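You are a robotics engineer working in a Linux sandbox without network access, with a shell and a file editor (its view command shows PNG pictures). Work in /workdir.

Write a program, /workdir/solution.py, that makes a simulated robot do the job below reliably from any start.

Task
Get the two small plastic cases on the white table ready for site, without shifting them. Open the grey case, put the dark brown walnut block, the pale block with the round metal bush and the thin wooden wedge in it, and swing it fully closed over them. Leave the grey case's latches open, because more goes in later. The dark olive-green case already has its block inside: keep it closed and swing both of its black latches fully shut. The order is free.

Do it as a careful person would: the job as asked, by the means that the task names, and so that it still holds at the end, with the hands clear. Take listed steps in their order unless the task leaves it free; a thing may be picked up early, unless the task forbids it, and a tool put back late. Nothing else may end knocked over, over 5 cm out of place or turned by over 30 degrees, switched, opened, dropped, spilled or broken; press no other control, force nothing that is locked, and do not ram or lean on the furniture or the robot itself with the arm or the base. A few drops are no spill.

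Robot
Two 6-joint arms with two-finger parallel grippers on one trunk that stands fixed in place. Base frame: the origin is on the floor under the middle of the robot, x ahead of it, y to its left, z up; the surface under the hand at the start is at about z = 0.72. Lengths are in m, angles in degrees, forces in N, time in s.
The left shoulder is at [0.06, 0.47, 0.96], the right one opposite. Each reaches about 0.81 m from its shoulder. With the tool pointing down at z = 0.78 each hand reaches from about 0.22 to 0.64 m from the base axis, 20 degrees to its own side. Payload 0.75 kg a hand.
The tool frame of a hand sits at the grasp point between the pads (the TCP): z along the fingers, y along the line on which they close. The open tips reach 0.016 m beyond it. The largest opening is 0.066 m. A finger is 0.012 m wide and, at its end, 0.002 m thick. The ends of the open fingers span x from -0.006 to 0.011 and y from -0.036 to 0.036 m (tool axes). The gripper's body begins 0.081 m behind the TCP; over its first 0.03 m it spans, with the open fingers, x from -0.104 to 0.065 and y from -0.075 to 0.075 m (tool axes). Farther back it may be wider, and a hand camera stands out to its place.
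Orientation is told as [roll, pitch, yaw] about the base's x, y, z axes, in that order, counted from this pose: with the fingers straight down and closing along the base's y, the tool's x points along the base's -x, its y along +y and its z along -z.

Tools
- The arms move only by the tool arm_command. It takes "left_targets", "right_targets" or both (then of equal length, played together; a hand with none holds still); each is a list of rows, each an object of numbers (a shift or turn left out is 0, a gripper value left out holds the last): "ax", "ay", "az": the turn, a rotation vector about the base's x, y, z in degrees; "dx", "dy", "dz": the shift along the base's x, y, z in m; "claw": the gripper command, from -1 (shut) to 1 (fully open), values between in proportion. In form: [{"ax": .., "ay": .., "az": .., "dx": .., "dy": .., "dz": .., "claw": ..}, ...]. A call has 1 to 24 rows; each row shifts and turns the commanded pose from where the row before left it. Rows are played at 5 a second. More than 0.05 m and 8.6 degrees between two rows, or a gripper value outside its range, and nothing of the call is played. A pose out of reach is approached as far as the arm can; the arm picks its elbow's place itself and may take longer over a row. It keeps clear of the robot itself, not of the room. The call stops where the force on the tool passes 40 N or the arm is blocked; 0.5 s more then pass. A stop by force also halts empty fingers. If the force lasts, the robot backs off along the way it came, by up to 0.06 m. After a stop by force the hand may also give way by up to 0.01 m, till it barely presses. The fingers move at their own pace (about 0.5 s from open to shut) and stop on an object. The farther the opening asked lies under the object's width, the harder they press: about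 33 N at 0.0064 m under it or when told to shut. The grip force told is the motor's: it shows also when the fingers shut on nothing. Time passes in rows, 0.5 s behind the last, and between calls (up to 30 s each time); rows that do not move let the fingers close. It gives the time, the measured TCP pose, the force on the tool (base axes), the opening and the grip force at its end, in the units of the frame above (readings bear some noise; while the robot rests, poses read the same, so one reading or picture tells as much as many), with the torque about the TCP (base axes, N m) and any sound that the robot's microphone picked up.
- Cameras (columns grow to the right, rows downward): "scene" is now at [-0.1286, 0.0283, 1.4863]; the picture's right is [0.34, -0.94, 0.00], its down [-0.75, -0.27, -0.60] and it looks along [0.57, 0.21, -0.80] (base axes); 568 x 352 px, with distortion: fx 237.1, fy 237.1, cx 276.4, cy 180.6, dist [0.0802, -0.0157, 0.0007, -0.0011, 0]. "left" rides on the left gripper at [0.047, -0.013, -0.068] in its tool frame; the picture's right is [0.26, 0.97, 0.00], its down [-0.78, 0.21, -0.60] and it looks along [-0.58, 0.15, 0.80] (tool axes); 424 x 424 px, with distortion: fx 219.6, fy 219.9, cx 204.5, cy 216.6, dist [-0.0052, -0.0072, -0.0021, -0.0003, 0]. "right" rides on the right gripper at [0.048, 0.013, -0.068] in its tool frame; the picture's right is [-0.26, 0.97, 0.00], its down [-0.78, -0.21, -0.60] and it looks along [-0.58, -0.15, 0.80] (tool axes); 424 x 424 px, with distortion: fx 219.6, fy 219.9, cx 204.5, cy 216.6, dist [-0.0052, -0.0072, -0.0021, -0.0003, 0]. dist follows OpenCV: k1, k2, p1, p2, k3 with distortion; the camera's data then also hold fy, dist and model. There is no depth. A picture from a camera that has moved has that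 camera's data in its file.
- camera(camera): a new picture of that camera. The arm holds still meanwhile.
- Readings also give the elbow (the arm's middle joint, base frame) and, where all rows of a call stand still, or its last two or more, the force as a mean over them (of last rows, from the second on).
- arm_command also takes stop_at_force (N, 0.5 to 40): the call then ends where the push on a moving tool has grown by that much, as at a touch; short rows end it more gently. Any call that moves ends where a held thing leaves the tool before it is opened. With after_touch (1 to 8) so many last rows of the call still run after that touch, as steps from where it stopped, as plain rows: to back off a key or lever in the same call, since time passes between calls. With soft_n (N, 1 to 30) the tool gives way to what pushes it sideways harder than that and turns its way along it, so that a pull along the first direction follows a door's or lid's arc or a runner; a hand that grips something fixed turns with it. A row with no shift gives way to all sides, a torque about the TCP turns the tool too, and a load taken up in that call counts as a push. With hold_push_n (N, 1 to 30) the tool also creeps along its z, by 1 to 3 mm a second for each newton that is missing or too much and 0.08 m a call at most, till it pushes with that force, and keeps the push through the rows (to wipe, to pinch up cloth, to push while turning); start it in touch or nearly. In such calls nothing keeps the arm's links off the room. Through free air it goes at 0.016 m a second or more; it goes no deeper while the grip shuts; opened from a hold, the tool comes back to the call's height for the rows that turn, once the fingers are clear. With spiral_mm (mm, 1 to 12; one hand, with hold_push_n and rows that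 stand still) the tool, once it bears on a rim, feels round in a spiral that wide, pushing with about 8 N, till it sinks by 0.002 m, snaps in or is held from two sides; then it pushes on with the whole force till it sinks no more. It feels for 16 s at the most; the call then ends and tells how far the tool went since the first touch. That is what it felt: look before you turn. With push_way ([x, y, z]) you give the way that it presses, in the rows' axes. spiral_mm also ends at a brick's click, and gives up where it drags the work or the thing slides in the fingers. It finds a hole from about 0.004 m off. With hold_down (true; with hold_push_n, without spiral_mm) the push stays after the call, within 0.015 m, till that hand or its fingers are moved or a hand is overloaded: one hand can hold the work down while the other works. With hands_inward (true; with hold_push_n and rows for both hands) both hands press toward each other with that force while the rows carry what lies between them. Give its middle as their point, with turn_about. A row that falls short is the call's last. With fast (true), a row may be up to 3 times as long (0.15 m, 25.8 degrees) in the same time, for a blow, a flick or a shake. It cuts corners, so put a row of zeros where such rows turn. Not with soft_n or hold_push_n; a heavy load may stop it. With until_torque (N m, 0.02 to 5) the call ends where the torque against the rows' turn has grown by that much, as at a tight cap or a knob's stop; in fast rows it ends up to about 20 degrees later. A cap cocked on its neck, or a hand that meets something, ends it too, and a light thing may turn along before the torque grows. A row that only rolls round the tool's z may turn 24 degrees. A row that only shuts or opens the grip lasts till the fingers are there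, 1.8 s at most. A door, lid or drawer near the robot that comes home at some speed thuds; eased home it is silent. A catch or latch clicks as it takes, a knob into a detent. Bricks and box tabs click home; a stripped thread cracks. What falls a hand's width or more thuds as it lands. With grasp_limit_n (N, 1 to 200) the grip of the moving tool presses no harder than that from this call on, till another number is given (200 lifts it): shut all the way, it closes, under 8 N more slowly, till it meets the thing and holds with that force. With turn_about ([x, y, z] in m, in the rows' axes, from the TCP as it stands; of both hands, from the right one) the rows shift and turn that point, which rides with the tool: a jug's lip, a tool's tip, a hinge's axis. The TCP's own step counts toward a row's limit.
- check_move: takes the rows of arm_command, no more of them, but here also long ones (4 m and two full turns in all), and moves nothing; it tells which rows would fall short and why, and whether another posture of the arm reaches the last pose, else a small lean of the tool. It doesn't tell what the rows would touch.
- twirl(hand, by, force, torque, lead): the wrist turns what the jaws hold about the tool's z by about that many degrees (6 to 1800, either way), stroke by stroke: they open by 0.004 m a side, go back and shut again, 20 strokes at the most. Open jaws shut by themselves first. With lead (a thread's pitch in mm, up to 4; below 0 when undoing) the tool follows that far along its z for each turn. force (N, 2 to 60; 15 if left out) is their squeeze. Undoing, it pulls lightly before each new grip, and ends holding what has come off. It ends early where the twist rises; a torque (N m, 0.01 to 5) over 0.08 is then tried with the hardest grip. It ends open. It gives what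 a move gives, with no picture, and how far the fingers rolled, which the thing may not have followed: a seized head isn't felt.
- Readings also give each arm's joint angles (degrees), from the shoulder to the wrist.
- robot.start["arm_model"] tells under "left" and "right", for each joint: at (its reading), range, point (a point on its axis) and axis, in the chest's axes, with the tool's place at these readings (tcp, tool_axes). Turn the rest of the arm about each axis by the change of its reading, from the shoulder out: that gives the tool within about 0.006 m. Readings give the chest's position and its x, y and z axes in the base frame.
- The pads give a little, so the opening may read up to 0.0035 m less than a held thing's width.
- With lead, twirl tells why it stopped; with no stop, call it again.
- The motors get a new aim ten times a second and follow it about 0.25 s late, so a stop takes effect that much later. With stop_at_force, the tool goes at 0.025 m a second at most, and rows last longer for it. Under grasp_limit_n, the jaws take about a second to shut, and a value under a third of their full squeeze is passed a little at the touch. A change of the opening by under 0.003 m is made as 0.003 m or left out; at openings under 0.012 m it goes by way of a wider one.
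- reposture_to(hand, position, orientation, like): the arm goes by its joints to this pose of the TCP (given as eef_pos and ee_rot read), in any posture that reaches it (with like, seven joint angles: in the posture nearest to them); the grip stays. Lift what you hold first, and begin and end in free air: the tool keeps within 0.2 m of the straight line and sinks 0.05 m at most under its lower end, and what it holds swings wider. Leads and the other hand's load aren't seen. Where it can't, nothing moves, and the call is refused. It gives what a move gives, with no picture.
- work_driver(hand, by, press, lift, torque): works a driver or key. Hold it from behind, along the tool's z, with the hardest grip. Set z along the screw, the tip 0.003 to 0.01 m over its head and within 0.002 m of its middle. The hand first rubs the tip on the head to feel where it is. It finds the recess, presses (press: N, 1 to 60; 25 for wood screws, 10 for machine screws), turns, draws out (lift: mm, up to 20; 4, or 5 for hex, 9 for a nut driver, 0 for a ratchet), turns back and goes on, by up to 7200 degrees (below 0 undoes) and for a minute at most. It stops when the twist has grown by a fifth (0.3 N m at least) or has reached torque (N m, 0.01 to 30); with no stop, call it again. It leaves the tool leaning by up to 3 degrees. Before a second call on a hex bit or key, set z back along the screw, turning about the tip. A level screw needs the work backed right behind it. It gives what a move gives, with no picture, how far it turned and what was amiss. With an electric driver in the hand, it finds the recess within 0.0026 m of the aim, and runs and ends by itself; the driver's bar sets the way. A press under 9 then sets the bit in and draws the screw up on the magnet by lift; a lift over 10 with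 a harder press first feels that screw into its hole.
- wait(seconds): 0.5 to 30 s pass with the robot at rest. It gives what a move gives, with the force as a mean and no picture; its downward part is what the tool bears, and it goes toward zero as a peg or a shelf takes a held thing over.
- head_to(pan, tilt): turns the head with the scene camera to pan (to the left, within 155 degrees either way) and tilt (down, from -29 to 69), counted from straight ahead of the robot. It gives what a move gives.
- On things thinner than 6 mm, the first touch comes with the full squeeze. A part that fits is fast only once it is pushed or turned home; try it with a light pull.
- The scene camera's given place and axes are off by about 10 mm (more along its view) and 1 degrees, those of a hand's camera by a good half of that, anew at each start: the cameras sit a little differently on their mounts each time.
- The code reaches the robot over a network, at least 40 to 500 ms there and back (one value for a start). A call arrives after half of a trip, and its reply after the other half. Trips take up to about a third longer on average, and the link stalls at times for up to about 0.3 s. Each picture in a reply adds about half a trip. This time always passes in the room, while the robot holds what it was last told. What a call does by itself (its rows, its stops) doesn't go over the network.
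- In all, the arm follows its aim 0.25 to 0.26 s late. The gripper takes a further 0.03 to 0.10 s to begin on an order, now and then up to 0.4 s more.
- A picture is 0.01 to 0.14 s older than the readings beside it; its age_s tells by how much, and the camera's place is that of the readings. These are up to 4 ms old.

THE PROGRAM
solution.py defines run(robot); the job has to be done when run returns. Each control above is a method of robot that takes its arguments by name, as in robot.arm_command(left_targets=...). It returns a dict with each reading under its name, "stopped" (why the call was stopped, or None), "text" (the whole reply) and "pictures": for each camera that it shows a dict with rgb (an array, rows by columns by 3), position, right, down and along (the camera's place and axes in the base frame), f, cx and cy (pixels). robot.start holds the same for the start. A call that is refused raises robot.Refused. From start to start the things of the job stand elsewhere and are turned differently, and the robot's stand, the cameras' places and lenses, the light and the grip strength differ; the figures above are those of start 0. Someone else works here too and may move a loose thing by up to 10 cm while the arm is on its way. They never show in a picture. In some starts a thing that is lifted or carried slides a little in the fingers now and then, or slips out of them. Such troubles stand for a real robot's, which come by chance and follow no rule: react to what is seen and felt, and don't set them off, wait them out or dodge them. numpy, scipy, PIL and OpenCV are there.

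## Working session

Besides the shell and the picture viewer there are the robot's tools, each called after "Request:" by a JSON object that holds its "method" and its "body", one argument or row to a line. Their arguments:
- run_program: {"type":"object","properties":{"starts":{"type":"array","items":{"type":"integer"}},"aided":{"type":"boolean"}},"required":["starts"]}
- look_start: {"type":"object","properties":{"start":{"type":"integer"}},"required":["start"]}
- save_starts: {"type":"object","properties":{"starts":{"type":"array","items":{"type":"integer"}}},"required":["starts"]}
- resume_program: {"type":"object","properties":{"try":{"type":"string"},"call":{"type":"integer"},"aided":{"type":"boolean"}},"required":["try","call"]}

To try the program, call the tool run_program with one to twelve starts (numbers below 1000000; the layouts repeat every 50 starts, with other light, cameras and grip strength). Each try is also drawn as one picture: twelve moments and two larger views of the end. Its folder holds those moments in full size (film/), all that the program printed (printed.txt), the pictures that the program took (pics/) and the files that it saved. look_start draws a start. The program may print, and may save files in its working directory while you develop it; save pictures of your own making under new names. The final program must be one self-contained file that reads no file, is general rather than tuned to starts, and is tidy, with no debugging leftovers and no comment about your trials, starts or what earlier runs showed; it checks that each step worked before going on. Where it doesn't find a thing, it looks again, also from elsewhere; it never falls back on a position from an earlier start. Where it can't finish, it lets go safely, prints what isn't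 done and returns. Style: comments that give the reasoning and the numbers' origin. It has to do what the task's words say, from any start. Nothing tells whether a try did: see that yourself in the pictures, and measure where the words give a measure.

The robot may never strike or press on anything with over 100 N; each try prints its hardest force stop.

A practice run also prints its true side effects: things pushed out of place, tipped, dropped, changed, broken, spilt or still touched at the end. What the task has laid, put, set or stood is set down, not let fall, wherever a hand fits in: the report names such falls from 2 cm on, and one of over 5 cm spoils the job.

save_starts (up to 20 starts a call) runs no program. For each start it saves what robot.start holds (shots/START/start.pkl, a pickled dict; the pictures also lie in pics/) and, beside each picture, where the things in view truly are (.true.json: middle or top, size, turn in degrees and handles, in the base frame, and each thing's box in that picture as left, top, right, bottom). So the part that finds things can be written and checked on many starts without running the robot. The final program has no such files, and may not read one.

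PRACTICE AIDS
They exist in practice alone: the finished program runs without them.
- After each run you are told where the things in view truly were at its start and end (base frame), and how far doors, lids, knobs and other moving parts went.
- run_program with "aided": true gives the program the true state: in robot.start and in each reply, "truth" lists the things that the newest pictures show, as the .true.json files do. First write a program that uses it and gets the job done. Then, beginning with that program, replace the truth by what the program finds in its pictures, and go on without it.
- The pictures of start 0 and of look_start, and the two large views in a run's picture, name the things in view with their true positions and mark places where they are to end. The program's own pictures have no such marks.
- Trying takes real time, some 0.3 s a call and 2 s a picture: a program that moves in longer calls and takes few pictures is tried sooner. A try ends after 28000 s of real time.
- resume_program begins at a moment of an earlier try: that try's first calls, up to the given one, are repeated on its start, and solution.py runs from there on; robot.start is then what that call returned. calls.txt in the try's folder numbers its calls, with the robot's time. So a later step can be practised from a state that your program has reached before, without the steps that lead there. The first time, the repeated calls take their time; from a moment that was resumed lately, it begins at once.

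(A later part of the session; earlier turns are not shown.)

View /workdir/dev/m1.png

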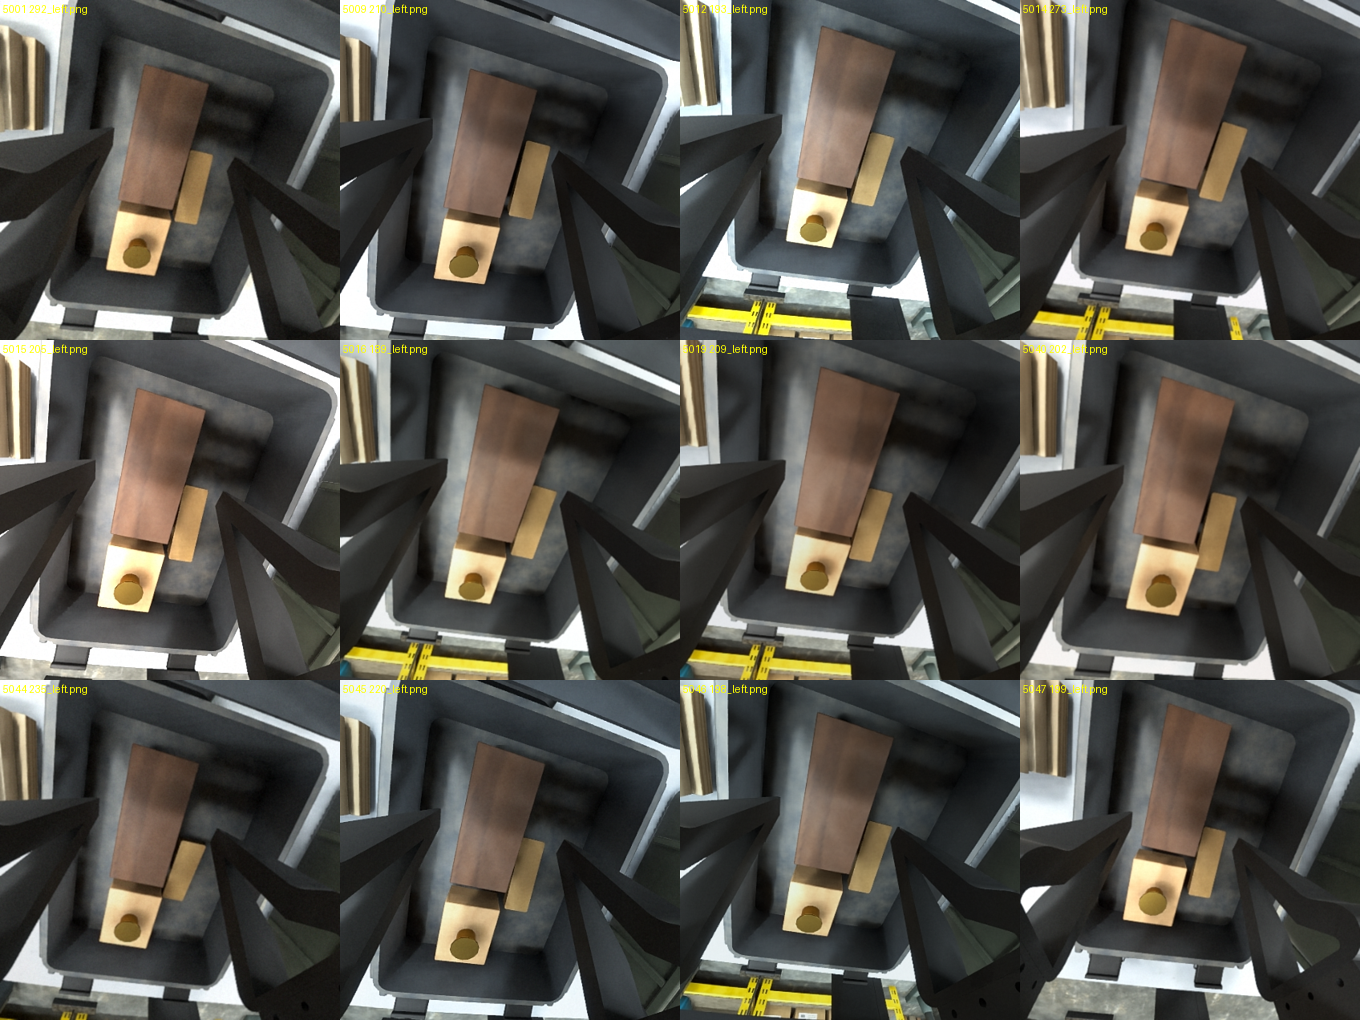

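View /workdir/dev/m2.png

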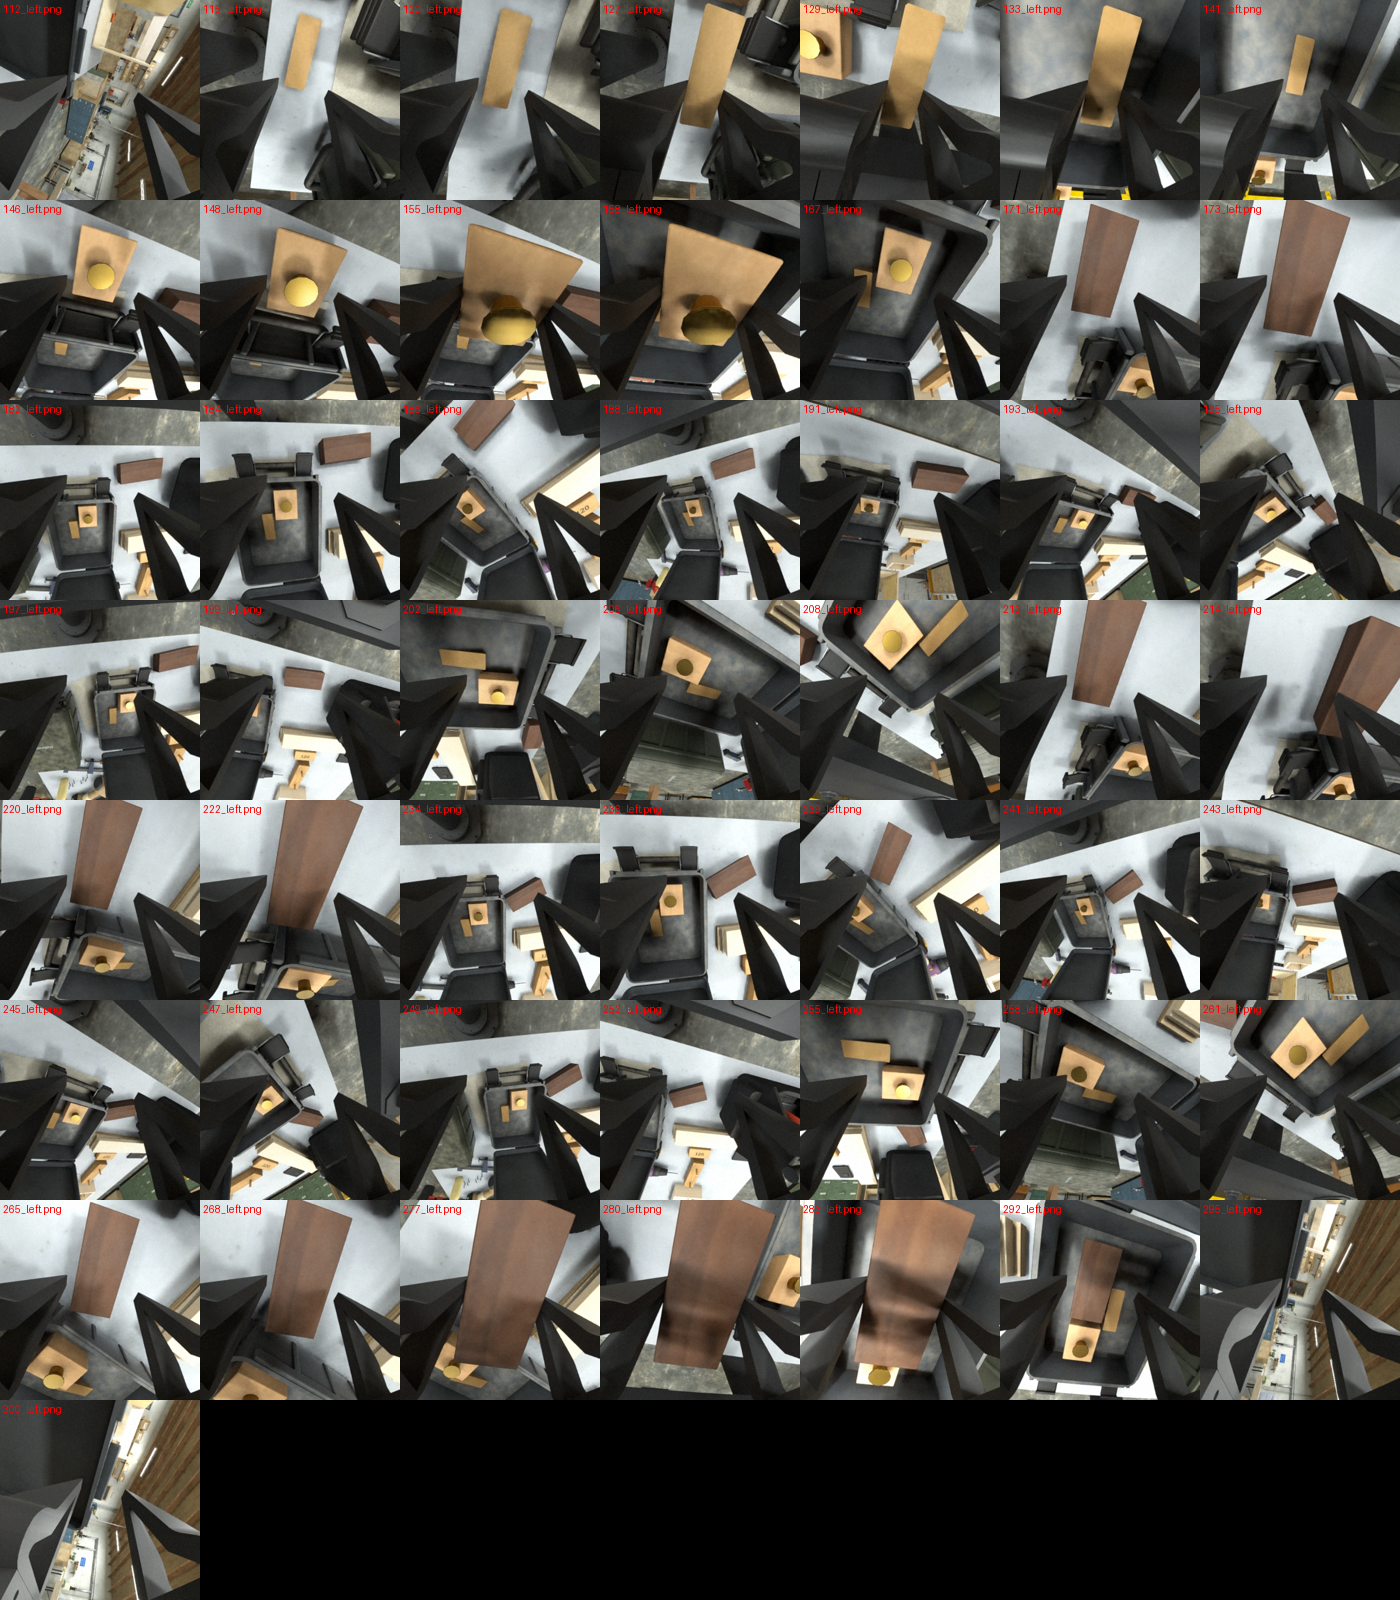

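View /workdir/dev/m3.png

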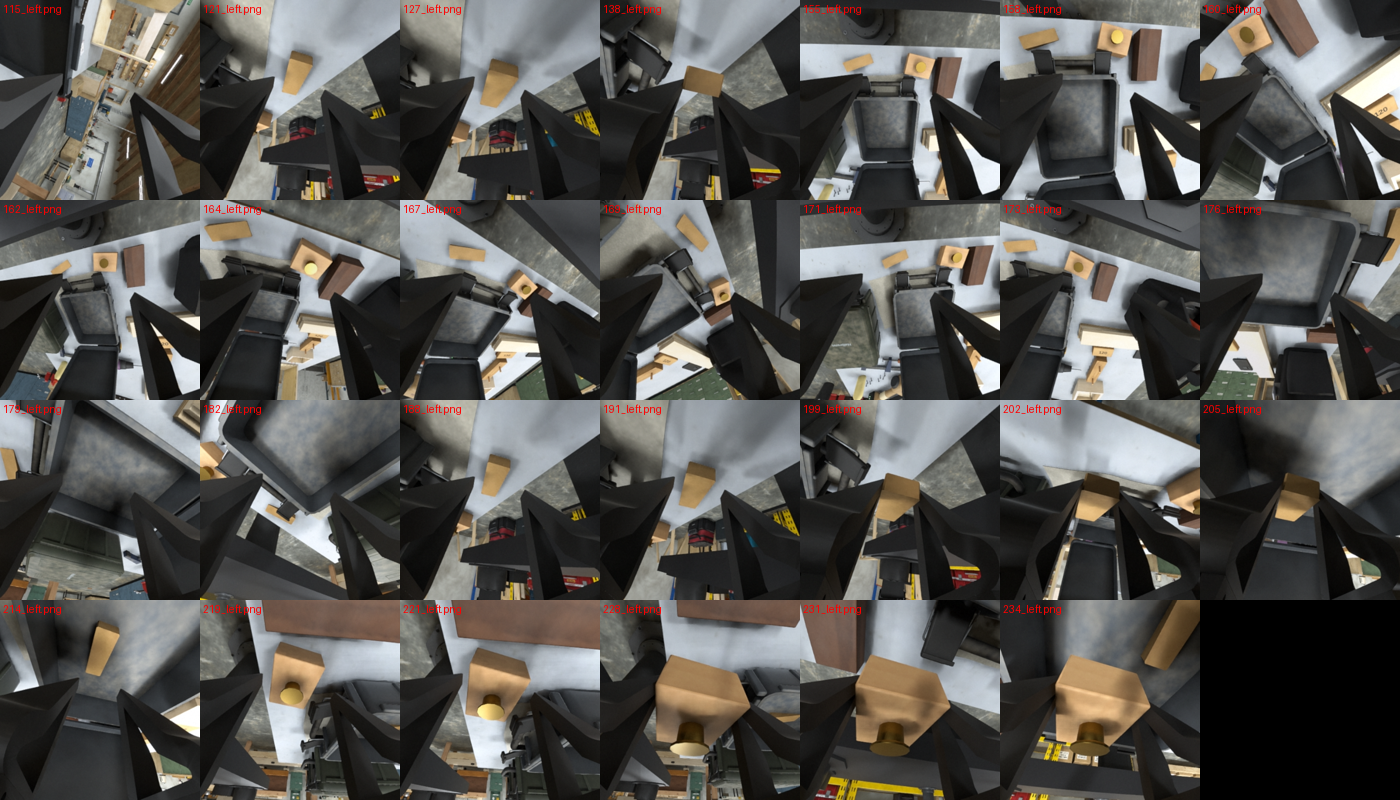

